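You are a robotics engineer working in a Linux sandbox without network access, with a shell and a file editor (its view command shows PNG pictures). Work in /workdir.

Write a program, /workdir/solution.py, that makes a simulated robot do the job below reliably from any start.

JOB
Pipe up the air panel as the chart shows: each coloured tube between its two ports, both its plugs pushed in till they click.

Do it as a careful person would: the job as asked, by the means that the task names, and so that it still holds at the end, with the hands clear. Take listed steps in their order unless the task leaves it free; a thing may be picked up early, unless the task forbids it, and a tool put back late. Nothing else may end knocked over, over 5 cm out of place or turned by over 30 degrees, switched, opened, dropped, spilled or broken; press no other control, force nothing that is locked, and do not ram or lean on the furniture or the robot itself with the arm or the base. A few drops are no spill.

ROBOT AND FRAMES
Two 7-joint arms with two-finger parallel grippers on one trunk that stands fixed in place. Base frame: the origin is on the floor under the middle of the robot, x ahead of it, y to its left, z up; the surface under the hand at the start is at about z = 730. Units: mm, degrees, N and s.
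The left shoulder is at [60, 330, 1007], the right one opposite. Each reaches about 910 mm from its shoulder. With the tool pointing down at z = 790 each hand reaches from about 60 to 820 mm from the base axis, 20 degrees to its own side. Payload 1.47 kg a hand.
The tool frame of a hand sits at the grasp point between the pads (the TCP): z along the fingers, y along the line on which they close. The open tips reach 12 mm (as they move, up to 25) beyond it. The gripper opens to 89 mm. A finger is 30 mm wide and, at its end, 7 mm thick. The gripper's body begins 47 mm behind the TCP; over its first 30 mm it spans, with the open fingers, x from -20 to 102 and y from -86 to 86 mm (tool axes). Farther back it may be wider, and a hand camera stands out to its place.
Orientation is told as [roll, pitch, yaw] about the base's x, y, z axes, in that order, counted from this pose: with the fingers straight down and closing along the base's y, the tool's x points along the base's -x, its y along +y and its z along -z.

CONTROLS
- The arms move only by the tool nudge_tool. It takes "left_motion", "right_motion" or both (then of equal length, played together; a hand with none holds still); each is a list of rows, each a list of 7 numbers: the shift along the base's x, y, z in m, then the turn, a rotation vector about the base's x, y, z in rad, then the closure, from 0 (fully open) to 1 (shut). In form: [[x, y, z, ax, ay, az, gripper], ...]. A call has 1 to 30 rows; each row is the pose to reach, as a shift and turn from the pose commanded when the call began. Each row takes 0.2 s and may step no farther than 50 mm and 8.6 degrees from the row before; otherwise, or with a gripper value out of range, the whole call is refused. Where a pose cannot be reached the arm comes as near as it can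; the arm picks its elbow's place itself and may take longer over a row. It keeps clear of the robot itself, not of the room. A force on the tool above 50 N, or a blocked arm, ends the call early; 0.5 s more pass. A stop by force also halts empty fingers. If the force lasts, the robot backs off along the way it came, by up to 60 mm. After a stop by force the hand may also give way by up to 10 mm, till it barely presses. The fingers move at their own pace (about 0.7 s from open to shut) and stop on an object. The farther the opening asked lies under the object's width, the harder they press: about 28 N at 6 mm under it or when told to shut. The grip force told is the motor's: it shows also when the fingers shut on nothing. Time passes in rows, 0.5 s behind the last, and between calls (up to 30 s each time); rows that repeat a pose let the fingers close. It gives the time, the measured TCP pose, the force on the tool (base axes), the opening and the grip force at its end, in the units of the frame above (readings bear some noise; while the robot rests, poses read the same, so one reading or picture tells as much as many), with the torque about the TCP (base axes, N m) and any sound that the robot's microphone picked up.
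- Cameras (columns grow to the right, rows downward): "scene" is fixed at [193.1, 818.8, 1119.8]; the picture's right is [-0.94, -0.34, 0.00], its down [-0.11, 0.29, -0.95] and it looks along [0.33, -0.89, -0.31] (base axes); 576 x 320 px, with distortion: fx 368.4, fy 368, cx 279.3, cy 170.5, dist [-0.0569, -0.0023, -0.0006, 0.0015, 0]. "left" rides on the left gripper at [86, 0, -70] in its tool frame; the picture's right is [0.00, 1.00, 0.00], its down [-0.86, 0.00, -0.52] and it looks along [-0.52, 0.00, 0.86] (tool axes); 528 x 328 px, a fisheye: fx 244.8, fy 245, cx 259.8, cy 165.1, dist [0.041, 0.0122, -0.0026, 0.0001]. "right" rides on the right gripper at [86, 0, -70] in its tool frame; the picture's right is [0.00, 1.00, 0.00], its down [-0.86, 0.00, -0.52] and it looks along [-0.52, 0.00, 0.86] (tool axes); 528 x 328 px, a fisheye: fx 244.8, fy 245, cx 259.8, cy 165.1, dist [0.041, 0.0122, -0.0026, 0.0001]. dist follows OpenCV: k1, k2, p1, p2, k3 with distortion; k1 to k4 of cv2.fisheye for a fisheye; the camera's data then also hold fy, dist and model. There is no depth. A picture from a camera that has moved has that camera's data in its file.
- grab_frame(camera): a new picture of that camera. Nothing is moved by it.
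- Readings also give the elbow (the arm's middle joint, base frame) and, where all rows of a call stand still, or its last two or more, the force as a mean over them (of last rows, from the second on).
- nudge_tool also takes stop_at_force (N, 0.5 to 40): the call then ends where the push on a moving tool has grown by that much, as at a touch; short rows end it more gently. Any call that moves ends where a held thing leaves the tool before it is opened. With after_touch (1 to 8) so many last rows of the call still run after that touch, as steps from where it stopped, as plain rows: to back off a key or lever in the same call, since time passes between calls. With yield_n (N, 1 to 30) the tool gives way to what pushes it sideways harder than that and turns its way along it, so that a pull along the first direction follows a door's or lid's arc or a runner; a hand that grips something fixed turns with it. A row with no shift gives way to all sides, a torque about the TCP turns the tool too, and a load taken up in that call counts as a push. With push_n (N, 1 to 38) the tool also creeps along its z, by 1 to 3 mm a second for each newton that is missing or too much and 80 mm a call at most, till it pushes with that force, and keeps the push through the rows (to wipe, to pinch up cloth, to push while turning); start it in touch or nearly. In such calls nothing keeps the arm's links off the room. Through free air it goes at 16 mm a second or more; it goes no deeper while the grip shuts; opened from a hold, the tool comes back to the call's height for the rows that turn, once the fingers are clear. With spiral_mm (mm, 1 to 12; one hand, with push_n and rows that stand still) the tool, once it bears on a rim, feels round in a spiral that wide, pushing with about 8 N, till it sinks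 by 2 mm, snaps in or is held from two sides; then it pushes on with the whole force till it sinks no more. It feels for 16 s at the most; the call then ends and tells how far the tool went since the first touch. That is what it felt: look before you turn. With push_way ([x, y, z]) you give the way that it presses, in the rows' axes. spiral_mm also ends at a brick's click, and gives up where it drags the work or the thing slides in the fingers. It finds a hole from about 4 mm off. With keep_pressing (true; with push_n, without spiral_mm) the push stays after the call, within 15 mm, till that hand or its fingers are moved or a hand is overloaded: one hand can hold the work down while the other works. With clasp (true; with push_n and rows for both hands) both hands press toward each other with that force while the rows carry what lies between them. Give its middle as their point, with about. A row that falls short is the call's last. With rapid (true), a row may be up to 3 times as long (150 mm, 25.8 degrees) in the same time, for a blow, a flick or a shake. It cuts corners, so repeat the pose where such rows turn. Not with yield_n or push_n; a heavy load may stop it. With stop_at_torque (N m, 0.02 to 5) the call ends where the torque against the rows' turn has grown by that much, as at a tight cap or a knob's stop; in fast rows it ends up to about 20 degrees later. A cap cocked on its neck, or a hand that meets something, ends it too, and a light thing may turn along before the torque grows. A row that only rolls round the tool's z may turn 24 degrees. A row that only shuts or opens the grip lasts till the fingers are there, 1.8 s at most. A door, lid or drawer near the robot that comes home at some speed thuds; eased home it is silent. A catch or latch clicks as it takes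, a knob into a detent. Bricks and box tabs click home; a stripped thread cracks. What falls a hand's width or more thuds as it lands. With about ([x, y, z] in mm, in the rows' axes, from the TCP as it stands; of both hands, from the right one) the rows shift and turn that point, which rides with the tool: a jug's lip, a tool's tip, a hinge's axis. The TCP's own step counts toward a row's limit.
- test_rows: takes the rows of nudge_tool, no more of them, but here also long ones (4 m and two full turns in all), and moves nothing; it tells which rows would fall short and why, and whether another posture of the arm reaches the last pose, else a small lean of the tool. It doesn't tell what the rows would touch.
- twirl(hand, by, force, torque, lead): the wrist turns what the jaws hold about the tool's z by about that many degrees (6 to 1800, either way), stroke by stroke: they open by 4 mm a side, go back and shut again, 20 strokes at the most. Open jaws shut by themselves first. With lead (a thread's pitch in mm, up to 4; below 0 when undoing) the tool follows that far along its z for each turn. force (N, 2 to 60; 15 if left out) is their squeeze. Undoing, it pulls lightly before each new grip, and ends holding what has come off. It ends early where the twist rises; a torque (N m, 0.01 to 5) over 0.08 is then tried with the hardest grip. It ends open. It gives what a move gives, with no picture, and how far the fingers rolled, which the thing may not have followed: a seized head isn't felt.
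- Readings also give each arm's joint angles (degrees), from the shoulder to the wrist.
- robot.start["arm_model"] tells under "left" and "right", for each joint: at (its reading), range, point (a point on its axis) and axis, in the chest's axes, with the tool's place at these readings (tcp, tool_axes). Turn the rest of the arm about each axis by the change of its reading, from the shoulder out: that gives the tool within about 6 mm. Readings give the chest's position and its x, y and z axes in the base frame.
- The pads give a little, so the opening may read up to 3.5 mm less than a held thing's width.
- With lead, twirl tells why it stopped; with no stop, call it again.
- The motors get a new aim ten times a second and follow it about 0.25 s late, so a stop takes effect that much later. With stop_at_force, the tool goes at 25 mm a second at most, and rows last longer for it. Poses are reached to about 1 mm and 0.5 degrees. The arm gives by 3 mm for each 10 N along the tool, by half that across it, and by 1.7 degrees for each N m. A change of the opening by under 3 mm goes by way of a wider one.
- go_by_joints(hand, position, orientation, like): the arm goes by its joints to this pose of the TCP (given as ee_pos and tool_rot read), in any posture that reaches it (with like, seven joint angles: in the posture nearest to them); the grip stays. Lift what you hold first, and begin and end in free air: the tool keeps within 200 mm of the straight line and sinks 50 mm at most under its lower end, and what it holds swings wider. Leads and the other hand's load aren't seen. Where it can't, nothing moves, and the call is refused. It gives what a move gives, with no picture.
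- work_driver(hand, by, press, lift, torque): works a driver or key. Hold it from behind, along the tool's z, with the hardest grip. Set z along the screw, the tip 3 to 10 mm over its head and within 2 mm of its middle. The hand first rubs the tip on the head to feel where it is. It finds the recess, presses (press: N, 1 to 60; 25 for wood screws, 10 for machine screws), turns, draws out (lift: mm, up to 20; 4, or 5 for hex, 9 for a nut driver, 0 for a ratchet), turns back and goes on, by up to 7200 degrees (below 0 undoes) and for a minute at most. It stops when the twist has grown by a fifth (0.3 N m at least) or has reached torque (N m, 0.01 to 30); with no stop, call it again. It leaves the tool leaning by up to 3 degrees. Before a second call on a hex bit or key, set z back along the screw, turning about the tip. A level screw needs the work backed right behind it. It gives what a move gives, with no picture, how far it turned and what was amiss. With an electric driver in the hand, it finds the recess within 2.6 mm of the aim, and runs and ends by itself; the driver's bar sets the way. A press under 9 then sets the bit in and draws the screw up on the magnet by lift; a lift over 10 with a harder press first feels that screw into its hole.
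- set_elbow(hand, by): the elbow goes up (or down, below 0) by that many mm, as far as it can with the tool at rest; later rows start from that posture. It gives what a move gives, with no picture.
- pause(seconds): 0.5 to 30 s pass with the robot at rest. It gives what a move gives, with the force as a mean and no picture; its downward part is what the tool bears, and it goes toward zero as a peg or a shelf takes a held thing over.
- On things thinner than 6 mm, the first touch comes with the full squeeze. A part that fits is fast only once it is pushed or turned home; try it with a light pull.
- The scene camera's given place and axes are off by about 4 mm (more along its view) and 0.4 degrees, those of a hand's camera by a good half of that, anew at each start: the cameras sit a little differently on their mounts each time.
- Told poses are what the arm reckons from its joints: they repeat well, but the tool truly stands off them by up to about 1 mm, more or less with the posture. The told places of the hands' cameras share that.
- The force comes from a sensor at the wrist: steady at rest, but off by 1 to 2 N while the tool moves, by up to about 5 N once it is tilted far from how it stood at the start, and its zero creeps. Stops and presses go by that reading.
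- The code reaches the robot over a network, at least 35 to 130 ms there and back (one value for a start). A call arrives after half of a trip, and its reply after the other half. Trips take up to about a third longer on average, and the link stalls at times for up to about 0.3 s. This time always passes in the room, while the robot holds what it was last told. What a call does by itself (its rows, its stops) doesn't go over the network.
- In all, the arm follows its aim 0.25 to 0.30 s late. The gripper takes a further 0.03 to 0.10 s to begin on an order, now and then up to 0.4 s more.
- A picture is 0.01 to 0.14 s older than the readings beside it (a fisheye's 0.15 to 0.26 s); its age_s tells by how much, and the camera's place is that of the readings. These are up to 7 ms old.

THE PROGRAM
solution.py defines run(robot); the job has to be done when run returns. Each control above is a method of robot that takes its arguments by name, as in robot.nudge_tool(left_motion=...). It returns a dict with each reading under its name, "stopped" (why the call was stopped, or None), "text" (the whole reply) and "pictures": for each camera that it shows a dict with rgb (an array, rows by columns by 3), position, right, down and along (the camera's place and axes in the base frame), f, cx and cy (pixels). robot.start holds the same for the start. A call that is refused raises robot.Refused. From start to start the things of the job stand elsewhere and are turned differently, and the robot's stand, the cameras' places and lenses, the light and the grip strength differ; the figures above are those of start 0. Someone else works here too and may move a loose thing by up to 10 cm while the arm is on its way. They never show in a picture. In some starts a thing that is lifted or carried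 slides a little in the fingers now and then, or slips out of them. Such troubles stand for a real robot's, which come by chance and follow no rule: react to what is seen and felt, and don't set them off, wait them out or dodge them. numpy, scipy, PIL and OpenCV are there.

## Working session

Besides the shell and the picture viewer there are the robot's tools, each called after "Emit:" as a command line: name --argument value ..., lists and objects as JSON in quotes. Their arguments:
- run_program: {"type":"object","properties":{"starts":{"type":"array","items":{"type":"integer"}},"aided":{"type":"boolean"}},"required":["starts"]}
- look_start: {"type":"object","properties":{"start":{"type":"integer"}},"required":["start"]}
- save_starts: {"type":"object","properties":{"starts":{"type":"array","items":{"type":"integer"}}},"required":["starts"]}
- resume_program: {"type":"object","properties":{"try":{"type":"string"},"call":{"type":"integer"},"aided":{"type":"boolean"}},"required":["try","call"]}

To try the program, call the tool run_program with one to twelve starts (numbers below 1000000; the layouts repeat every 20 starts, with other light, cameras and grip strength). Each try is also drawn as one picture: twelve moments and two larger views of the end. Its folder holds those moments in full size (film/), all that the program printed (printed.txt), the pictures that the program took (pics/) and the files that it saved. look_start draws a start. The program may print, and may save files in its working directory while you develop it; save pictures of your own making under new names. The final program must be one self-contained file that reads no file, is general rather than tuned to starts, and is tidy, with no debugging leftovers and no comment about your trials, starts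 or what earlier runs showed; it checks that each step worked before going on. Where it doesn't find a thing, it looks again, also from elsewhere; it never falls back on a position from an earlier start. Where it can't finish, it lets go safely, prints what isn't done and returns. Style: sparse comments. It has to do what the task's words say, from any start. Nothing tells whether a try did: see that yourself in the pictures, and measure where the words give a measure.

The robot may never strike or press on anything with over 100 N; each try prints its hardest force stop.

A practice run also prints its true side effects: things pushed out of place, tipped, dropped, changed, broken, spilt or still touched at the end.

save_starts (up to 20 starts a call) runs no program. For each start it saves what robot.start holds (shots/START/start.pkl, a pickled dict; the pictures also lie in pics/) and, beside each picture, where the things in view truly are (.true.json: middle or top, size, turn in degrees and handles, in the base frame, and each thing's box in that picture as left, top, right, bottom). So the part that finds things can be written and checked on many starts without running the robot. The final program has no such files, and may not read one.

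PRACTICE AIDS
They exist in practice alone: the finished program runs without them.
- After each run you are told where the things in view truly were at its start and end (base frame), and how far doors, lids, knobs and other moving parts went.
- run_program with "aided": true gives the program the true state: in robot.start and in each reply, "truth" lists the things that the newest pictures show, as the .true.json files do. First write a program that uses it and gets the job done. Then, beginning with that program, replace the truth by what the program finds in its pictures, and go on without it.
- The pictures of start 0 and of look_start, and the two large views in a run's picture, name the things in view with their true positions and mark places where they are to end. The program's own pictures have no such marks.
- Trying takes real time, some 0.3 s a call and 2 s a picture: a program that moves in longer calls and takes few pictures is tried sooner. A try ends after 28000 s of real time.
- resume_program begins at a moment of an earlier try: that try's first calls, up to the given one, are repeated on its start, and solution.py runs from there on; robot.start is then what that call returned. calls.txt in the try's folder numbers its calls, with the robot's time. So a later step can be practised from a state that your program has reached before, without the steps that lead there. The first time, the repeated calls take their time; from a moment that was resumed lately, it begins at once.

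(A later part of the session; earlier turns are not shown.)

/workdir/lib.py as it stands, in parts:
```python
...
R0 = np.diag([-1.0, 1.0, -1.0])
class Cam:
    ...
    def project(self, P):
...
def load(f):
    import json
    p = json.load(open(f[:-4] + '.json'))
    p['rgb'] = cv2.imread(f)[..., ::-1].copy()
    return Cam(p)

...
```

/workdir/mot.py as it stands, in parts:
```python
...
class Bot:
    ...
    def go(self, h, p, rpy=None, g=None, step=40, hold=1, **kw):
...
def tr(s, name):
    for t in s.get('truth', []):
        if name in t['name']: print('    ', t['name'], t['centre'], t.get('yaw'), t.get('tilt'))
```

View /workdir/v/a.png

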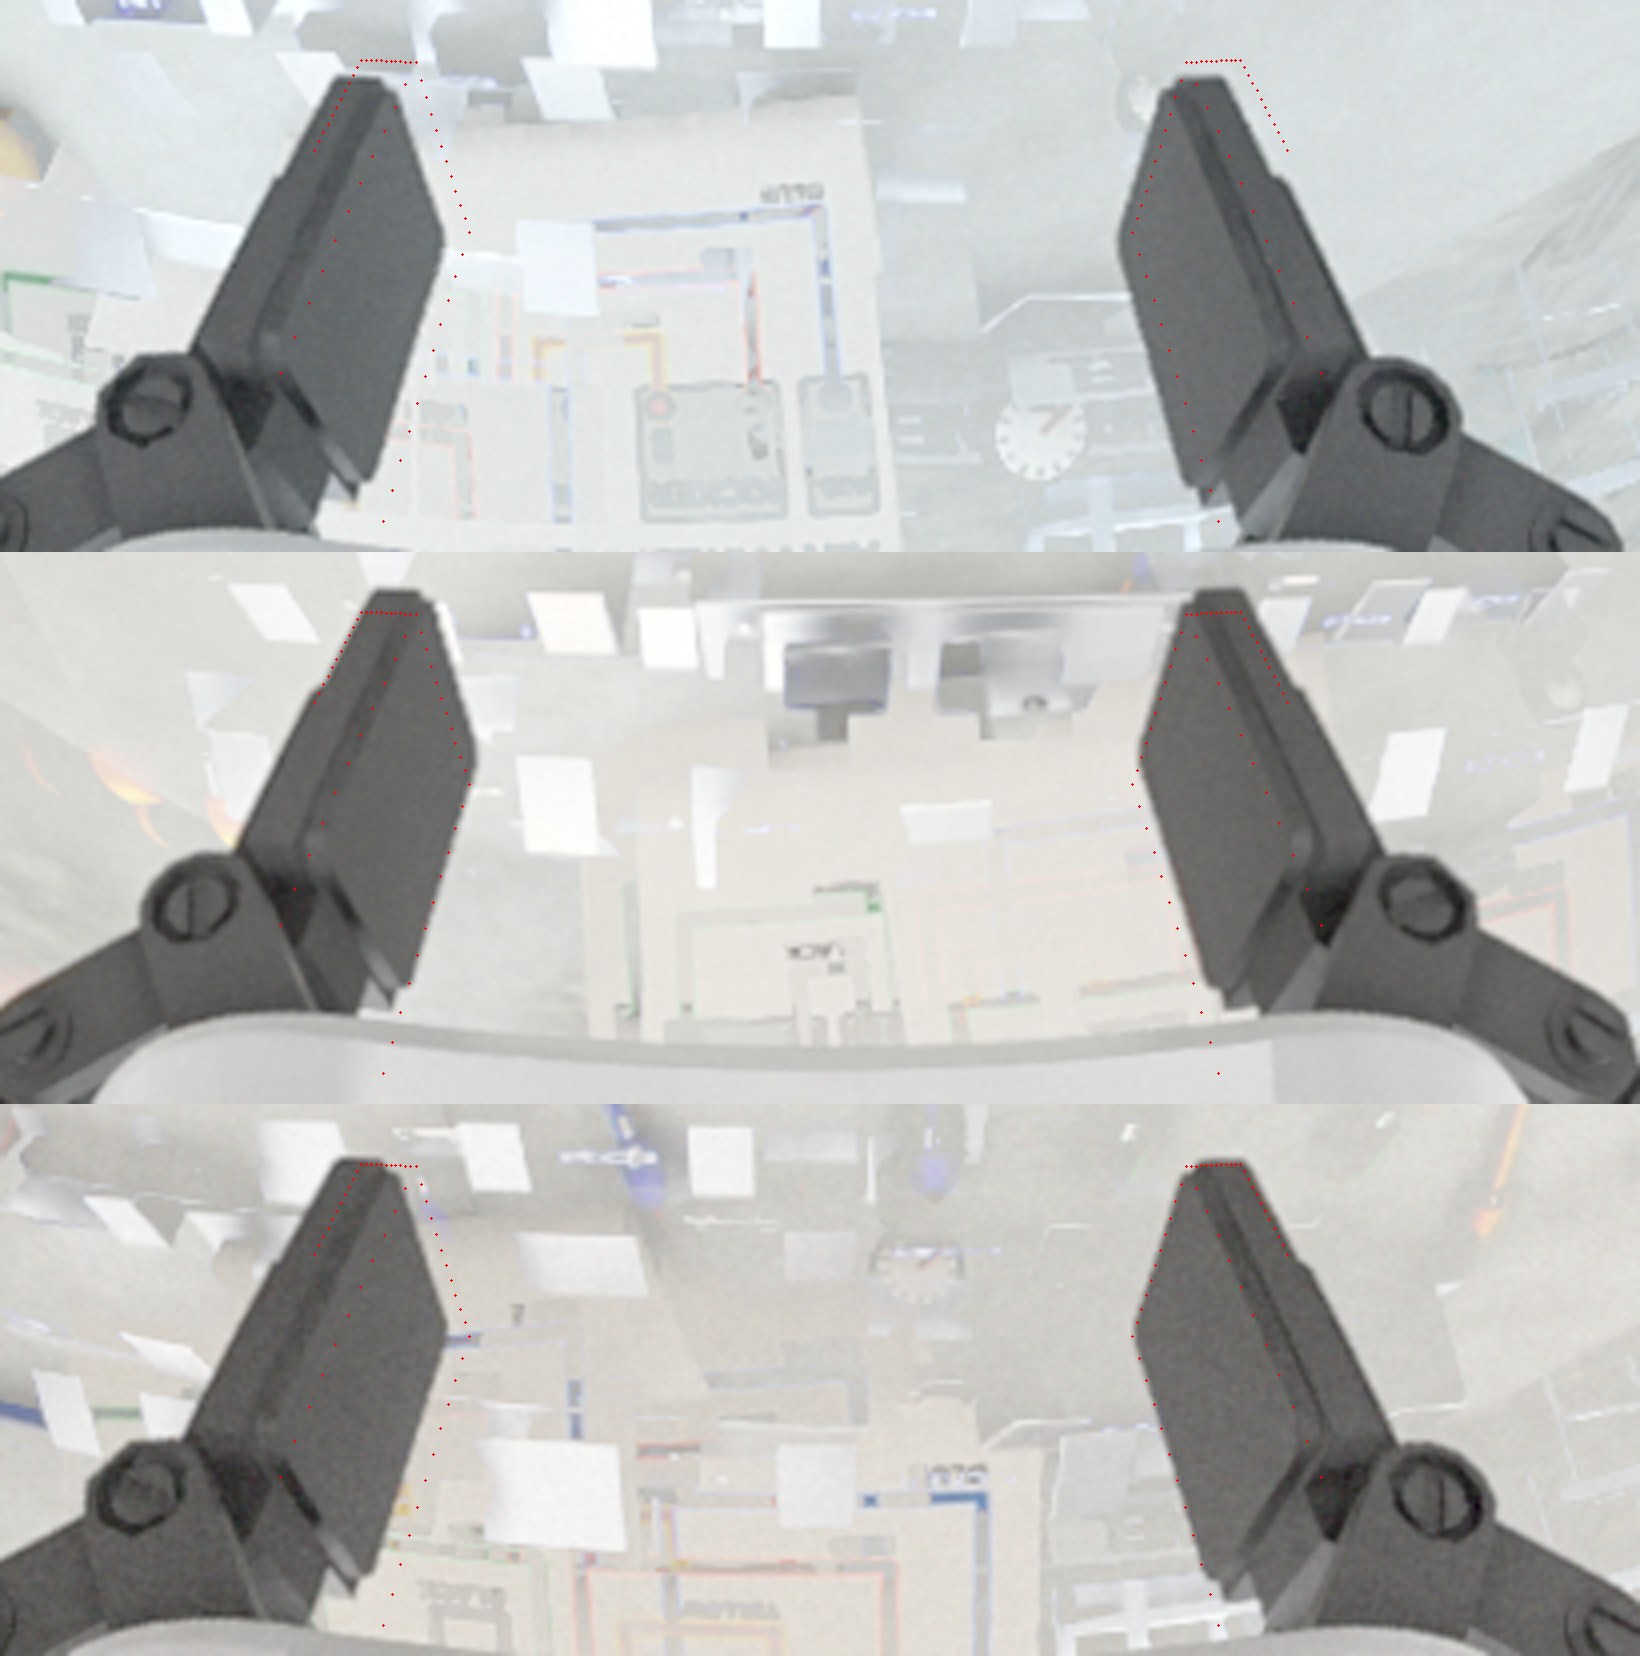

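```bash
cd /workdir; cat > t5.py <<'E'
from lib import *
import glob,json,re,pickle
for s in (1,2,3):
    L=open(f'runs/005_start{s}/printed.txt').read().split('\n')[:3]
    d=pickle.load(open(f'shots/{s}/start.pkl','rb'))
    for h,o in (('left',0),('right',3)):
        fs=sorted(glob.glob(f'runs/005_start{s}/pics/*_{h}.png'))
        P=[(d[h+'_ee_pos'],d[h+'_tool_rot'])]
        for l in L:
            a=[json.loads(x) for x in re.findall(r'\[[-0-9., ]+\]',l)]
            P.append((a[o],a[o+1]))
        for f,(p,r) in zip(fs,P):
            R=Rot.from_euler('xyz',r,degrees=True).as_matrix()@R0
            c=load(f); print(s,h,np.round((c.pos-p)@R,2),np.round(c.R@R,4).ravel()[[0,2,3,6]], json.load(open(f[:-3]+'json'))['age_s'])
E
python3 t5.py; cat runs/005_start1/pics/002_left.true.json | head -c 300; ls runs/005_start1/pics
```

```text
1 left [ 86.8   1.4 -70.3] [ 6.000e-04  3.000e-04 -8.560e-01 -5.171e-01] 0.241
1 left [ 86.65   1.18 -70.4 ] [ 1.300e-03  4.000e-04 -8.553e-01 -5.183e-01] 0.226
1 left [ 86.33   1.52 -69.35] [ 0.001   0.0013 -0.8556 -0.5175] 0.221
1 left [ 86.64   1.56 -70.67] [ 1.900e-03 -1.000e-04 -8.556e-01 -5.176e-01] 0.232
1 right [ 85.02  -0.47 -69.75] [ 1.700e-03 -6.000e-04 -8.554e-01 -5.179e-01] 0.197
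1 right [ 85.24  -0.5  -69.43] [ 2.200e-03 -6.000e-04 -8.556e-01 -5.178e-01] 0.185
1 right [ 84.92  -0.6  -69.87] [ 2.100e-03  8.000e-04 -8.553e-01 -5.181e-01] 0.203
1 right [ 85.13  -0.32 -69.81] [ 0.001   0.0009 -0.8551 -0.5185] 0.181
2 left [ 86.7   0.8 -70. ] [ 4.000e-04  9.000e-04 -8.566e-01 -5.161e-01] 0.237
2 left [ 86.53   0.74 -70.73] [ 5.000e-04  2.000e-04 -8.564e-01 -5.164e-01] 0.245
2 left [ 86.88   0.7  -70.01] [ 2.000e-04  1.300e-03 -8.561e-01 -5.169e-01] 0.22
2 left [ 86.74   1.14 -70.55] [-5.000e-04  7.000e-04 -8.566e-01 -5.160e-01] 0.225
2 right [ 85.   -0.4 -69.9] [-1.000e-04  1.200e-03 -8.561e-01 -5.169e-01] 0.232
2 right [ 85.35  -0.57 -69.69] [ 4.000e-04  1.700e-03 -8.558e-01 -5.175e-01] 0.227
2 right [ 84.96  -0.12 -70.07] [-5.000e-04  1.000e-03 -8.567e-01 -5.157e-01] 0.235
2 right [ 85.37   0.11 -69.85] [ 0.      0.0021 -0.8558 -0.5174] 0.24
3 left [ 84.7   0.9 -70. ] [-2.000e-04  3.000e-04 -8.559e-01 -5.172e-01] 0.206
3 left [ 85.13   1.18 -69.97] [-4.000e-04  0.000e+00 -8.559e-01 -5.171e-01] 0.213
3 left [ 84.66   0.9  -70.7 ] [-2.000e-04  2.000e-04 -8.562e-01 -5.167e-01] 0.203
3 left [ 84.61   0.8  -70.02] [-1.000e-04  5.000e-04 -8.558e-01 -5.174e-01] 0.221
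3 right [ 85.88  -0.3  -69.85] [-5.000e-04  1.000e-04 -8.564e-01 -5.165e-01] 0.177
3 right [ 85.66  -0.38 -70.16] [-5.000e-04  8.000e-04 -8.563e-01 -5.165e-01] 0.175
3 right [ 85.39  -0.42 -69.8 ] [-3.000e-04  6.000e-04 -8.562e-01 -5.167e-01] 0.175
3 right [ 85.57  -0.52 -70.01] [-0.000e+00 -4.000e-04 -8.557e-01 -5.175e-01] 0.193
000_left.json
000_left.png
000_right.json
000_right.png
000_scene.json
000_scene.png
002_left.json
002_left.png
003_right.json
003_right.png
005_left.json
005_left.png
006_right.json
006_right.png
009_left.json
009_left.png
010_right.json
010_right.pngcat: runs/005_start1/pics/002_left.true.json: No such file or directory
```

```bash
cd /workdir; cat > t6.py <<'E'
from lib import *
import glob,json,copy,pickle
from scipy.ndimage import map_coordinates
from scipy.optimize import least_squares
RC=np.array([[0,1,0],[-0.8562,0,-0.5166],[-0.5166,0,0.8562]])
C0=np.array([86.,0,-70])
E=[([-15,44.4,-20],[-15,44.4,9]),([-12,44.4,12],[10,44.4,12]),([15,47.5,12],[15,50,12]),([15,51.4,10],[15,51.4,1])]
def fit(mx,cam,E,show=False):
    c=copy.copy(cam); c.R=RC; c.pos=C0.copy()
    P=[];Q=[];S=[];I=[]
    for k,(a,b) in enumerate(E):
        for sg in(1,-1):
            p=np.linspace(a,b,8)*[1,sg,1]; P+=list(p); Q+=list(p+(p[-1]-p[0])*.01); S+=[sg]*8; I+=[k]*8
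    P,Q,S,I=map(np.array,(P,Q,S,I))
    def geo(pos):
        c.pos=pos; u=c.project(P); t=c.project(Q)-u; t/=np.linalg.norm(t,axis=1)[:,None]
        return u,np.c_[t[:,1],-t[:,0]]*S[:,None]
    g=cv2.GaussianBlur(mx,(0,0),1.0)
    best=max((np.minimum(map_coordinates(g,(u+2*n).T[::-1],order=1),90).mean()-map_coordinates(g,(u-2*n).T[::-1],order=1).mean(),tuple(d)) for d in np.mgrid[-6:7,-6:7,-9:10:1.5].reshape(3,-1).T for u,n in [geo(C0+d@RC)])
    pos=C0+np.array(best[1])@RC
    ts=np.arange(-4,4.01,.25)
    for it in range(2):
        u,n=geo(pos)
        pr=map_coordinates(mx,np.moveaxis(u[:,None]+ts[None,:,None]*n[:,None],-1,0)[::-1],order=1)
        lo=pr[:,:4].mean(1);hi=pr[:,-4:].mean(1)
        e=4-np.clip((pr-lo[:,None])/(hi-lo+1e-3)[:,None],0,1).mean(1)*8.25+.125
        T=u+e[:,None]*n; ok=hi-lo>40
        r=least_squares(lambda p:((geo(p)[0]-T)*n).sum(1)[ok],pos,loss='soft_l1',f_scale=.3); pos=r.x
    res=((T-geo(pos)[0])*n).sum(1)
    return pos,[np.median(res[(I==k)&(S==sg)]) for k in range(len(E)) for sg in (1,-1)]
if __name__=='__main__':
  np.set_printoptions(precision=2,suppress=True,linewidth=150)
  A=[];B=[];out={}
  for s in range(1,13):
    for h in('left','right'):
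        cams=[load(f) for f in sorted(glob.glob(f'runs/005_start{s}/pics/*_{h}.png'))]
        mx=np.max([c.rgb.mean(-1) for c in cams],0).astype(np.float32)
        pos,res=fit(mx,cams[0],E); A.append(pos-C0);B.append(res); out[s,h]=pos
        print(s,h,(pos-C0)@RC.T,np.array(res))
  print(np.mean(A,0),np.std(np.array(A)@RC.T,0),np.mean(B,0),np.std(B,0))
  pickle.dump(out,open('mounts.pkl','wb'))
E
time python3 t6.py
```

```text
1 left [-2.47  1.53 -1.25] [-0.06  0.22  0.77  0.17 -0.02 -0.64  0.35  0.29]
1 right [-0.14 -0.45  0.23] [ 0.06 -0.12  0.26  0.55 -0.75  0.03  0.18  0.16]
2 left [ 2.79 -1.45  1.19] [-0.05 -0.04  0.63  0.36 -0.04 -0.89  0.32  0.2 ]
2 right [-0.89  2.79 -2.14] [-0.05 -0.03  0.37  0.4  -0.22 -0.24  0.26  0.17]
3 left [2.58 1.99 2.51] [ 0.04  0.13  0.41  0.21 -0.48  0.02  0.37  0.25]
3 right [ 0.86 -1.56  5.44] [ 0.06  0.05  0.61  0.48 -0.1  -0.44  0.39  0.48]
4 left [1.54 1.75 3.26] [-0.04 -0.17  0.79  0.73 -0.28 -0.21  0.36  0.19]
4 right [-0.9  -1.91 -2.33] [-0.16 -0.27  0.42  0.42 -0.2  -0.14  0.17  0.02]
5 left [ 0.47 -0.72  0.76] [-0.32 -0.13  0.69  0.01  0.14 -0.73  0.1  -0.05]
5 right [-0.57 -0.81 -3.32] [-0.37 -0.09  0.51  0.18 -0.04 -0.38  0.06  0.08]
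6 left [ 0.35 -0.69  4.65] [ 0.19 -0.1   0.16  0.72 -1.15  0.02  0.32  0.14]
6 right [ 0.89 -1.22  3.35] [-0.04  0.07  0.58  0.3  -0.22 -0.13  0.23  0.27]
7 left [-0.05  0.74 -0.28] [-0.05 -0.14  0.47  0.52 -0.48 -0.09  0.24  0.13]
7 right [ 1.81  0.67 -0.57] [-0.08 -0.03  0.51  0.54 -0.8  -0.06  0.27  0.24]
8 left [1.39 1.39 3.55] [ 0.02 -0.06  0.48  0.4  -0.26 -0.16  0.36  0.2 ]
8 right [2.13 2.64 3.52] [-0.1   0.02  0.57  0.3  -0.1  -0.6   0.29  0.25]
9 left [-0.67  1.04  2.48] [-0.04  0.07  0.95  0.22 -0.04 -0.69  0.3   0.28]
9 right [-0.33  1.06  4.38] [-0.07  0.06  0.74  0.23 -0.12 -0.53  0.23  0.24]
10 left [-0.41 -3.93  3.77] [-0.02 -0.07  0.59  0.48 -0.09 -0.43  0.3   0.16]
10 right [2.9  0.8  1.73] [ 0.04 -0.01  0.32  0.7  -0.55 -0.06  0.29  0.31]
11 left [-1.01  0.19  2.43] [ 0.01 -0.03  0.59  0.27 -0.01 -0.58  0.42  0.18]
11 right [1.65 0.88 2.57] [-0.02 -0.18  0.47  0.62 -0.49 -0.08  0.37  0.11]
12 left [ 0.9  -1.13  4.47] [-0.24 -0.24  0.58  0.42 -0.22 -0.18  0.14  0.07]
12 right [ 1.91 -0.23  1.21] [-0.16 -0.19  0.08  0.53 -0.85  0.09 -0.05  0.13]
[-1.02  0.61  1.41] [1.37 1.56 2.36] [-0.06 -0.05  0.52  0.41 -0.31 -0.3   0.26  0.19] [0.12 0.12 0.2  0.19 0.32 0.28 0.11 0.11]
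real	0m5.235s
user	0m5.311s
sys	0m0.066s
```

```bash
cd /workdir; cat lib.py mot.py > solution.py; cat >> solution.py <<'E'

import io, contextlib
def run(robot):
    b = Bot(robot); b.g['left'] = 1.0
    log = open('log.txt', 'w')
    with contextlib.redirect_stdout(log):
        for dy, dz in ((0, 0), (1, 0), (-1, 0), (1.6, 0), (-1.6, 0), (2.2, 0), (-2.2, 0), (0, 1), (0, -1), (0, 1.6), (0, -1.6), (0, 2.2), (0, -2.2), (0, 3), (0, -3), (3, 0)):
            print('OFF', dy, dz)
            b.go('left', [600, 140 + dy, 795.5 + dz], [0, 0, 0], step=10)
            b.go('left', [612.5, 140 + dy, 795.5 + dz], [0, 0, 0], step=2, hold=2)
            if abs(dy) + abs(dz) > 2: tr(robot.grab_frame(camera='left'), 'yellow plug')
            b.go('left', [600, 140 + dy, 795.5 + dz], [0, 0, 0], step=10)
        b.go('left', [604, 140 + 3, 795.5 - 2], [0, 0, 0], step=10)
        b.go('left', [604, 140 + 3, 795.5 - 2], [0, 0, 0], hold=5, push_n=18, push_way=[1, 0, 0], spiral_mm=5)
        tr(robot.grab_frame(camera='left'), 'yellow plug')
    log.close()
E
```

```text
(no output)
```

Emit:
resume_program --try "runs/003_start0" --call 14 --aided true

```text
start 0: the program ran to its end; ended at 92 s after 58 calls; force stops 0; side effects: air yellow tube b is still touched; picture: runs/006_start0/film.png
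truly, at the start (base frame, mm): blue air tube middle [421.0, 26.0, 735.0]; blue plug middle [547.0, 61.0, 736.0], turned -92.0 degrees; blue plug middle [551.0, -22.0, 737.0], turned -92.0 degrees; red air tube middle [456.0, -377.0, 733.0]; red plug middle [556.0, -286.0, 736.0], turned -67.0 degrees; red plug middle [591.0, -369.0, 736.0], turned -67.0 degrees; yellow air tube middle [310.0, 295.0, 730.0]; yellow plug middle [430.0, 355.0, 736.0], turned -82.0 degrees; yellow plug middle [442.0, 267.0, 736.0], turned -82.0 degrees; green air tube middle [458.0, 32.0, 734.0]; green plug middle [561.0, 123.0, 736.0], turned -67.0 degrees; green plug middle [591.0, 37.0, 736.0], turned -68.0 degrees; black air tube middle [421.0, -186.0, 733.0]; black plug middle [501.0, -77.0, 736.0], turned -56.0 degrees; black plug middle [551.0, -152.0, 736.0], turned -56.0 degrees
truly, at the end (base frame, mm): blue air tube middle [421.0, 26.0, 735.0]; blue plug middle [547.0, 61.0, 736.0], turned -92.0 degrees; blue plug middle [551.0, -22.0, 737.0], turned -92.0 degrees; red air tube middle [456.0, -377.0, 733.0]; red plug middle [556.0, -286.0, 736.0], turned -67.0 degrees; red plug middle [591.0, -369.0, 736.0], turned -67.0 degrees; yellow air tube middle [446.0, 186.0, 743.0]; yellow plug middle [433.0, 363.0, 737.0], turned -20.0 degrees; yellow plug middle [624.0, 140.0, 775.0], turned -90.0 degrees; green air tube middle [458.0, 32.0, 734.0]; green plug middle [561.0, 123.0, 736.0], turned -67.0 degrees; green plug middle [591.0, 37.0, 736.0], turned -68.0 degrees; black air tube middle [421.0, -186.0, 733.0]; black plug middle [501.0, -77.0, 736.0], turned -56.0 degrees; black plug middle [551.0, -152.0, 736.0], turned -56.0 degrees; tube chart middle [849.0, -9.0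, 863.0], turned -86.0 degrees
```

```bash
cd /workdir; grep -v "go \[600\|\[433" runs/006_start0/log.txt | cut -c1-400
```

```text
OFF 0 0
left go [612.5 140.  795.5] [0, 0, 0] -> [611.2, 139.4, 795.4] [0.4, 0.0, 0.1] F [-3.2, 0.3, 1.4] [-0.02, 0.01, 0.01] w 12.8 28.0 t 15.4 ([], {})
OFF 1 0
left go [612.5 141.  795.5] [0, 0, 0] -> [611.2, 139.8, 795.4] [0.4, 0.2, -0.2] F [-3.9, -0.3, 1.2] [-0.06, -0.03, -0.01] w 12.8 27.4 t 19.9 ([], {})
OFF -1 0
left go [612.5 139.  795.5] [0, 0, 0] -> [611.3, 139.5, 795.1] [0.5, 0.2, 0.0] F [-4.5, 1.0, 1.2] [0.06, -0.09, 0.04] w 12.8 27.6 t 24.5 ([], {})
OFF 1.6 0
left go [612.5 141.6 795.5] [0, 0, 0] -> [611.5, 139.8, 795.4] [0.3, 0.2, -0.2] F [-3.9, -2.1, 1.1] [0.02, -0.03, -0.05] w 12.8 27.8 t 29.1 ([], {})
OFF -1.6 0
left go [612.5 138.4 795.5] [0, 0, 0] -> [611.4, 139.2, 795.4] [0.5, 0.2, 0.2] F [-4.3, 2.5, 1.8] [0.01, 0.01, 0.07] w 12.8 27.7 t 33.6 ([], {})
OFF 2.2 0
left go [612.5 142.2 795.5] [0, 0, 0] -> [611.2, 139.9, 795.4] [0.2, 0.1, -0.3] F [-2.8, -2.8, 0.8] [-0.01, 0.05, -0.07] w 12.8 27.7 t 38.2 ([], {})
     yellow plug [617.0, 140.0, 775.0] -90.0 90
OFF -2.2 0
left go [612.5 137.8 795.5] [0, 0, 0] -> [611.5, 139.4, 795.5] [0.6, 0.2, 0.2] F [-4.2, 2.6, 1.7] [0.07, 0.0, 0.07] w 12.8 27.8 t 42.8 ([], {})
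     yellow plug [618.0, 140.0, 775.0] -90.0 90
OFF 0 1
left go [612.5 140.  796.5] [0, 0, 0] -> [611.1, 139.6, 795.5] [0.4, 0.3, -0.1] F [-3.2, -0.8, -1.1] [0.0, 0.02, -0.02] w 12.8 27.6 t 47.4 ([], {})
OFF 0 -1
left go [612.5 140.  794.5] [0, 0, 0] -> [611.5, 139.7, 795.3] [0.4, 0.0, 0.0] F [-3.9, 0.1, 2.7] [0.05, -0.06, 0.01] w 12.8 28.4 t 52.0 ([], {})
OFF 0 1.6
left go [612.5 140.  797.1] [0, 0, 0] -> [610.7, 139.6, 795.7] [0.4, 0.4, -0.1] F [-3.3, -0.2, -2.2] [0.02, 0.07, 0.0] w 12.8 28.1 t 56.5 ([], {})
OFF 0 -1.6
left go [612.5 140.  793.9] [0, 0, 0] -> [611.4, 139.6, 794.8] [0.4, 0.1, 0.0] F [-4.3, 0.6, 2.8] [-0.01, -0.07, 0.01] w 12.8 28.7 t 61.1 ([], {})
OFF 0 2.2
left go [612.5 140.  797.7] [0, 0, 0] -> [610.2, 139.5, 795.5] [0.4, 0.5, -0.1] F [-3.1, -1.1, -3.2] [0.04, 0.13, -0.02] w 12.4 27.9 t 65.7 ([], {})
     yellow plug [616.0, 140.0, 775.0] -90.0 90
OFF 0 -2.2
left go [612.5 140.  793.3] [0, 0, 0] -> [611.5, 139.6, 794.2] [0.4, 0.1, 0.0] F [-3.6, -0.3, 1.9] [0.07, -0.02, 0.01] w 12.4 27.9 t 70.3 ([], {})
     yellow plug [617.0, 140.0, 774.0] -90.0 92
OFF 0 3
left go [612.5 140.  798.5] [0, 0, 0] -> [609.5, 139.5, 794.8] [0.5, 0.7, -0.1] F [-4.1, -0.5, -3.6] [0.04, 0.16, 0.0] w 12.4 27.9 t 74.9 ([], {})
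     yellow plug [615.0, 140.0, 775.0] -90.0 91
OFF 0 -3
left go [612.5 140.  792.5] [0, 0, 0] -> [606.7, 139.5, 793.7] [0.5, 0.6, -0.1] F [-14.2, 1.9, 7.3] [0.05, 0.07, 0.06] w 12.4 28.3 t 79.5 ([], {})
     yellow plug [612.0, 140.0, 773.0] -90.0 91
OFF 3 0
left go [612.5 143.  795.5] [0, 0, 0] -> [609.4, 140.0, 794.3] [0.2, 0.5, -0.4] F [-3.9, -3.8, -0.8] [-0.07, 0.07, -0.1] w 12.4 28.0 t 84.1 ([], {})
     yellow plug [615.0, 140.0, 774.0] -91.0 92
left go [604.  143.  793.5] [0, 0, 0] -> [603.7, 142.8, 793.6] [0.4, 0.0, 0.0] F [0.1, -0.2, -0.7] [0.03, 0.01, 0.0] w 12.4 27.2 t 86.3 ([], {})
left go [604.  143.  793.5] [0, 0, 0] -> [619.3, 139.1, 795.0] [1.2, 2.9, 0.3] F [-0.1, 0.0, -1.7] [-0.01, 0.01, 0.02] w 12.4 27.9 t 92.4 (['the left tool went since the first touch: [13.8, -3.2, 2.7]', 'heard: snap', 'stopped in row 6 (left hand): it sank and bears again, or is held from two sides; the commanded pose is now the measured one'], {'the left tool went since the first touch': [13.8, -
     yellow plug [624.0, 140.0, 775.0] -90.0 90
```

```bash
cd /workdir; cat > dev.py <<'E'
import json,glob,pickle,numpy as np
def truth(s):
    T={}
    for c in ('scene','left','right'):
        for t in json.load(open(f'shots/{s%20}/pics/000_{c}.true.json'))['things']:
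            if 'plug' in t['name']: T[(t['name'].split()[0],tuple(t['centre']))]=t['yaw']+90
    return [(k[0],np.array(k[1]),y) for k,y in T.items()]
E
cat > t7.py <<'E'
from lib import *
from dev import *
M=pickle.load(open('mounts.pkl','rb'))
img=np.full((800,1600,3),255,np.uint8)
col={'red':(0,0,255),'blue':(255,0,0),'green':(0,160,0),'yellow':(0,200,230),'black':(0,0,0),'stem':(200,0,200),'fer':(150,150,150)}
for s in range(1,13):
  for f in sorted(glob.glob(f'runs/005_start{s}/pics/*_[lr]*.png')):
    c=load(f); h='left' if 'left' in f else 'right'
    c.pos=c.pos+((M[s,h]-[86,0,-70])@np.array([[0,1,0],[-0.8562,0,-0.5166],[-0.5166,0,0.8562]]).T)@c.R
    wb=np.median(c.rgb[20:200,100:430].reshape(-1,3),0)
    for n,p,y in truth(s):
        d=np.array([np.cos(np.radians(y)),np.sin(np.radians(y)),0])
        for nm,q in((n,p),('stem',p+d*20),(n,p-d*40),('fer',p-d*20)):
            u,v=c.project(q+[0,0,.4])
            if not(60<u<470 and 5<v<200): continue
            x=c.rgb[int(round(v)),int(round(u))]/wb; l=x.mean()
            a=(x[0]-x[1])/(l+.15); b=((x[0]+x[1])/2-x[2])/(l+.15)
            cv2.circle(img,(int(400+a*250),int(400-b*250)),2,col[nm],-1)
            cv2.circle(img,(int(820+np.hypot(a,b)*450),int(780-l*450)),2,col[nm],-1)
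cv2.line(img,(400,0),(400,800),0);cv2.line(img,(0,400),(800,400),0)
for k in(-1,-.5,.5,1): cv2.putText(img,str(k),(int(400+k*250),412),0,.4,0);cv2.putText(img,str(k),(402,int(400-k*250)),0,.4,0)
for k in(.25,.5,.75,1,1.5): cv2.putText(img,str(k),(int(820+k*450),795),0,.4,0);cv2.putText(img,str(k),(790,int(780-k*450)),0,.4,0)
cv2.imwrite('v/a.png',img)
E
python3 t7.py
```

```text
(no output)
```

View /workdir/v/a.png

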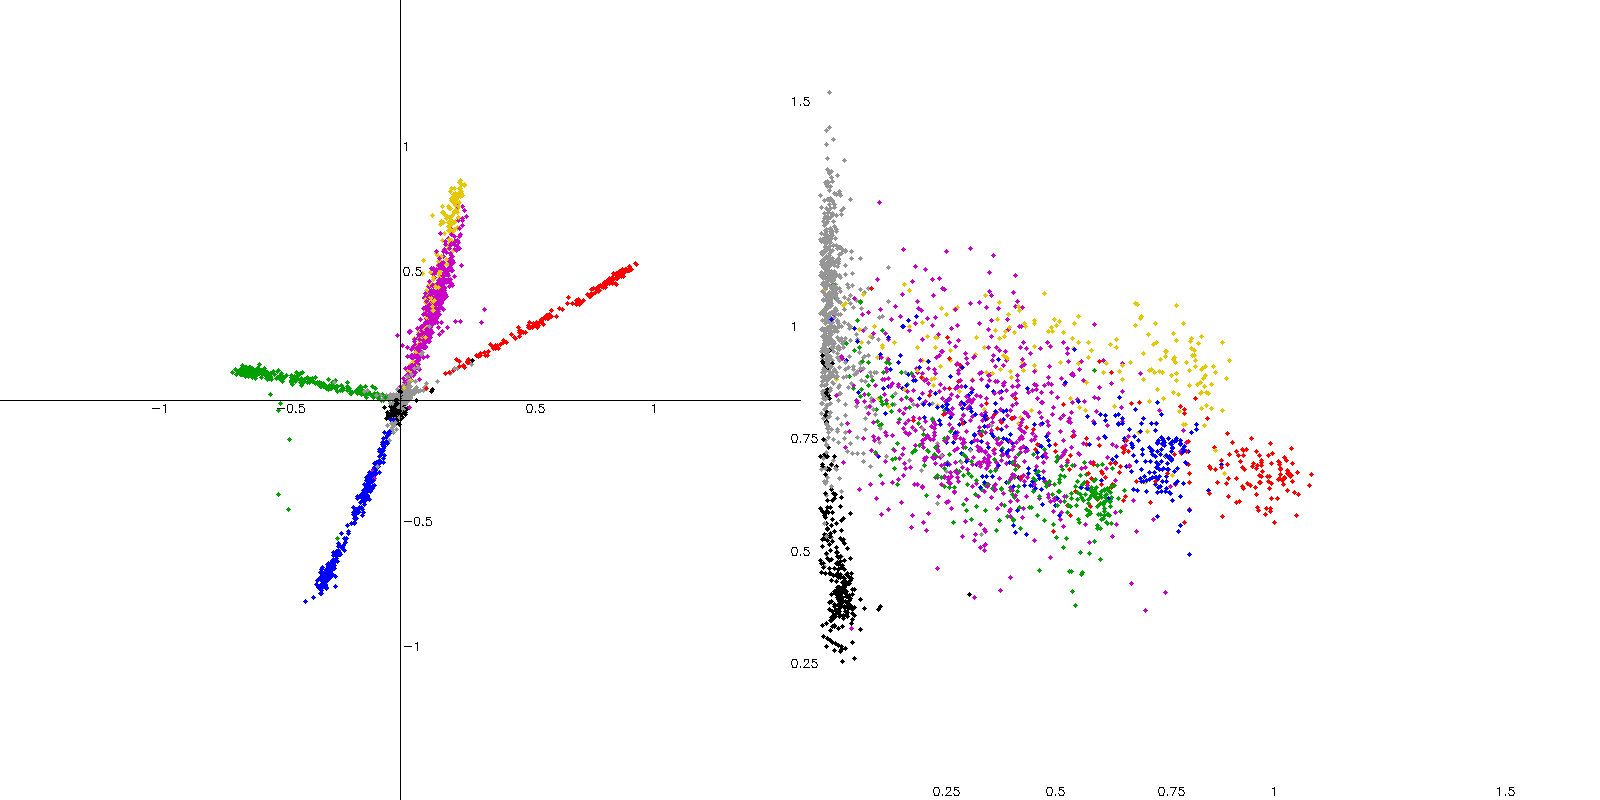

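```bash
cd /workdir && ls -la && cat lib.py && cat mot.py && cat dev.py && cat t6.py
```

```text
total 88
drwxr-xr-x  7 agent agent 4096 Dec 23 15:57 .
drwxr-xr-x 22 root  root  4096 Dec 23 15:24 ..
-rw-r--r--  1 agent agent  333 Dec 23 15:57 dev.py
-rw-r--r--  1 agent agent 2598 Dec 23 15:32 lib.py
-rw-r--r--  1 agent agent  644 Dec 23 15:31 mont.py
-rw-r--r--  1 agent agent 2034 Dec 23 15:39 mot.py
-rw-r--r--  1 agent agent 1573 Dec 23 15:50 mounts.pkl
drwxr-xr-x  2 agent agent 4096 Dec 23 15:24 pics
drwxr-xr-x 18 agent agent 4096 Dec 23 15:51 runs
drwxr-xr-x 22 agent agent 4096 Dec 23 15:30 shots
-rw-r--r--  1 agent agent 5564 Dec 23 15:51 solution.py
drwxr-xr-x  3 agent agent 4096 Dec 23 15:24 start0
-rw-r--r--  1 agent agent  589 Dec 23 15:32 t1.py
-rw-r--r--  1 agent agent  919 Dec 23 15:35 t2.py
-rw-r--r--  1 agent agent 1786 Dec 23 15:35 t3.py
-rw-r--r--  1 agent agent 1164 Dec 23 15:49 t4.py
-rw-r--r--  1 agent agent  700 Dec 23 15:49 t5.py
-rw-r--r--  1 agent agent 2205 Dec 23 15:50 t6.py
-rw-r--r--  1 agent agent 1445 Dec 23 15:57 t7.py
-rw-r--r--  1 agent agent  702 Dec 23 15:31 top.py
drwxr-xr-x  2 agent agent 4096 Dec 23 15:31 v
import math
import numpy as np
import cv2
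from scipy.spatial.transform import Rotation as Rot

R0 = np.diag([-1.0, 1.0, -1.0])

class Cam:
    def __init__(self, p):
        self.rgb = np.asarray(p["rgb"]) if "rgb" in p else None
        self.pos = np.array(p["position"], float)
        self.R = np.array([p["right"], p["down"], p["along"]], float)
        self.f = np.array([p["f"], p.get("fy", p["f"])], float)
        self.c = np.array([p["cx"], p["cy"]], float)
        self.k = np.array(p.get("dist", [0] * 5), float)
        self.fish = p.get("model") == "fisheye"
    def project(self, P):
        q = (np.asarray(P, float) - self.pos) @ self.R.T
        k = self.k
        if self.fish:
            r = np.hypot(q[..., 0], q[..., 1]) + 1e-9
            t = np.arctan2(r, q[..., 2]); t2 = t * t
            d = t * (1 + t2 * (k[0] + t2 * (k[1] + t2 * (k[2] + t2 * k[3]))))
            return q[..., :2] * (d / r)[..., None] * self.f + self.c
        x, y = q[..., 0] / q[..., 2], q[..., 1] / q[..., 2]
        r2 = x * x + y * y
        g = 1 + r2 * (k[0] + r2 * (k[1] + r2 * k[4]))
        u = x * g + 2 * k[2] * x * y + k[3] * (r2 + 2 * x * x)
        v = y * g + k[2] * (r2 + 2 * y * y) + 2 * k[3] * x * y
        return np.stack([u, v], -1) * self.f + self.c
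    def ray(self, uv):
        m = (np.asarray(uv, float) - self.c) / self.f
        k = self.k
        if self.fish:
            d = np.hypot(m[..., 0], m[..., 1]) + 1e-9
            t = d.copy()
            for _ in range(8):
                t2 = t * t
                t = d / (1 + t2 * (k[0] + t2 * (k[1] + t2 * (k[2] + t2 * k[3]))))
            q = np.concatenate([m * (np.sin(t) / d)[..., None], np.cos(t)[..., None]], -1)
        else:
            n = cv2.undistortPoints(m.reshape(-1, 1, 2), np.eye(3), k).reshape(m.shape)
            q = np.concatenate([n, np.ones(m.shape[:-1] + (1,))], -1)
            q /= np.linalg.norm(q, axis=-1, keepdims=True)
        return q @ self.R
    def on_z(self, uv, z):
        r = self.ray(uv)
        return self.pos + r * ((z - self.pos[2]) / r[..., 2])[..., None]
    def sample(self, P):
        uv = self.project(P).astype(np.float32)
        return cv2.remap(self.rgb, uv[..., 0], uv[..., 1], cv2.INTER_CUBIC)

def load(f):
    import json
    p = json.load(open(f[:-4] + '.json'))
    p['rgb'] = cv2.imread(f)[..., ::-1].copy()
    return Cam(p)

def tri(cams, uvs):
    A = np.zeros((3, 3)); b = np.zeros(3)
    for c, uv in zip(cams, uvs):
        r = c.ray(np.array(uv, float)); M = np.eye(3) - np.outer(r, r)
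        A += M; b += M @ c.pos
    return np.linalg.solve(A, b)

def rot_of(rpy):
    return Rot.from_euler("xyz", rpy, degrees=True)

STD = ('time', 'left_', 'right_', 'chest', 'left joints', 'right joints')
def extra(s):
    return [l for l in s['text'].split('\n') if not l.startswith(STD)], {k: v for k, v in s.items() if not k.startswith(STD + ('text', 'pictures', 'truth', 'stopped'))}

class Bot:
    def __init__(self, robot):
        self.r = robot
        self.s = robot.start
        self.g = {"left": 0.0, "right": 0.0}
        self.cp = {h: self.pos(h) for h in self.g}
        self.cr = {h: self.rot(h) for h in self.g}
    def pos(self, h): return np.array(self.s[h + "_ee_pos"], float)
    def rot(self, h): return rot_of(self.s[h + "_tool_rot"])
    def rows(self, h, p, rpy, g, step=40):
        d = (np.array(p, float) - self.cp[h]) / 1000
        w = (rot_of(rpy) * self.cr[h].inv()).as_rotvec() if rpy is not None else np.zeros(3)
        n = int(max(1, math.ceil(np.linalg.norm(d) * 1000 / step), math.ceil(np.degrees(np.linalg.norm(w)) / 8)))
        return [[*(d * k / n), *(w * k / n), g] for k in range(1, n + 1)]
    def go(self, h, p, rpy=None, g=None, step=40, hold=1, **kw):
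        if g is not None: self.g[h] = g
        rows = self.rows(h, p, rpy, self.g[h], step)
        rows += [rows[-1]] * hold
        self.s = self.r.nudge_tool(**{h + "_motion": [[float(v) for v in r] for r in rows]}, **kw)
        s = self.s
        self.cp[h] = np.array(p, float)
        if rpy is not None: self.cr[h] = rot_of(rpy)
        if s['stopped'] or 'push_n' in kw:
            self.cp[h] = self.pos(h)
        print(h, 'go', np.round(p, 1), rpy, '->', s[h + '_ee_pos'], s[h + '_tool_rot'], 'F', s[h + '_wrist_force'], s[h + '_wrist_torque'], 'w', s[h + '_width'], s[h + '_grip_force'], 't', s['time'], extra(s))
        return s
    def look(self, c):
        s = self.r.grab_frame(camera=c)
        return Cam(s["pictures"][c])

def tr(s, name):
    for t in s.get('truth', []):
        if name in t['name']: print('    ', t['name'], t['centre'], t.get('yaw'), t.get('tilt'))
import json,glob,pickle,numpy as np
def truth(s):
    T={}
    for c in ('scene','left','right'):
        for t in json.load(open(f'shots/{s%20}/pics/000_{c}.true.json'))['things']:
            if 'plug' in t['name']: T[(t['name'].split()[0],tuple(t['centre']))]=t['yaw']+90
    return [(k[0],np.array(k[1]),y) for k,y in T.items()]
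from lib import *
import glob,json,copy,pickle
from scipy.ndimage import map_coordinates
from scipy.optimize import least_squares
RC=np.array([[0,1,0],[-0.8562,0,-0.5166],[-0.5166,0,0.8562]])
C0=np.array([86.,0,-70])
E=[([-15,44.4,-20],[-15,44.4,9]),([-12,44.4,12],[10,44.4,12]),([15,47.5,12],[15,50,12]),([15,51.4,10],[15,51.4,1])]
def fit(mx,cam,E,show=False):
    c=copy.copy(cam); c.R=RC; c.pos=C0.copy()
    P=[];Q=[];S=[];I=[]
    for k,(a,b) in enumerate(E):
        for sg in(1,-1):
            p=np.linspace(a,b,8)*[1,sg,1]; P+=list(p); Q+=list(p+(p[-1]-p[0])*.01); S+=[sg]*8; I+=[k]*8
    P,Q,S,I=map(np.array,(P,Q,S,I))
    def geo(pos):
        c.pos=pos; u=c.project(P); t=c.project(Q)-u; t/=np.linalg.norm(t,axis=1)[:,None]
        return u,np.c_[t[:,1],-t[:,0]]*S[:,None]
    g=cv2.GaussianBlur(mx,(0,0),1.0)
    best=max((np.minimum(map_coordinates(g,(u+2*n).T[::-1],order=1),90).mean()-map_coordinates(g,(u-2*n).T[::-1],order=1).mean(),tuple(d)) for d in np.mgrid[-6:7,-6:7,-9:10:1.5].reshape(3,-1).T for u,n in [geo(C0+d@RC)])
    pos=C0+np.array(best[1])@RC
    ts=np.arange(-4,4.01,.25)
    for it in range(2):
        u,n=geo(pos)
        pr=map_coordinates(mx,np.moveaxis(u[:,None]+ts[None,:,None]*n[:,None],-1,0)[::-1],order=1)
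        lo=pr[:,:4].mean(1);hi=pr[:,-4:].mean(1)
        e=4-np.clip((pr-lo[:,None])/(hi-lo+1e-3)[:,None],0,1).mean(1)*8.25+.125
        T=u+e[:,None]*n; ok=hi-lo>40
        r=least_squares(lambda p:((geo(p)[0]-T)*n).sum(1)[ok],pos,loss='soft_l1',f_scale=.3); pos=r.x
    res=((T-geo(pos)[0])*n).sum(1)
    return pos,[np.median(res[(I==k)&(S==sg)]) for k in range(len(E)) for sg in (1,-1)]
if __name__=='__main__':
  np.set_printoptions(precision=2,suppress=True,linewidth=150)
  A=[];B=[];out={}
  for s in range(1,13):
    for h in('left','right'):
        cams=[load(f) for f in sorted(glob.glob(f'runs/005_start{s}/pics/*_{h}.png'))]
        mx=np.max([c.rgb.mean(-1) for c in cams],0).astype(np.float32)
        pos,res=fit(mx,cams[0],E); A.append(pos-C0);B.append(res); out[s,h]=pos
        print(s,h,(pos-C0)@RC.T,np.array(res))
  print(np.mean(A,0),np.std(np.array(A)@RC.T,0),np.mean(B,0),np.std(B,0))
  pickle.dump(out,open('mounts.pkl','wb'))
```

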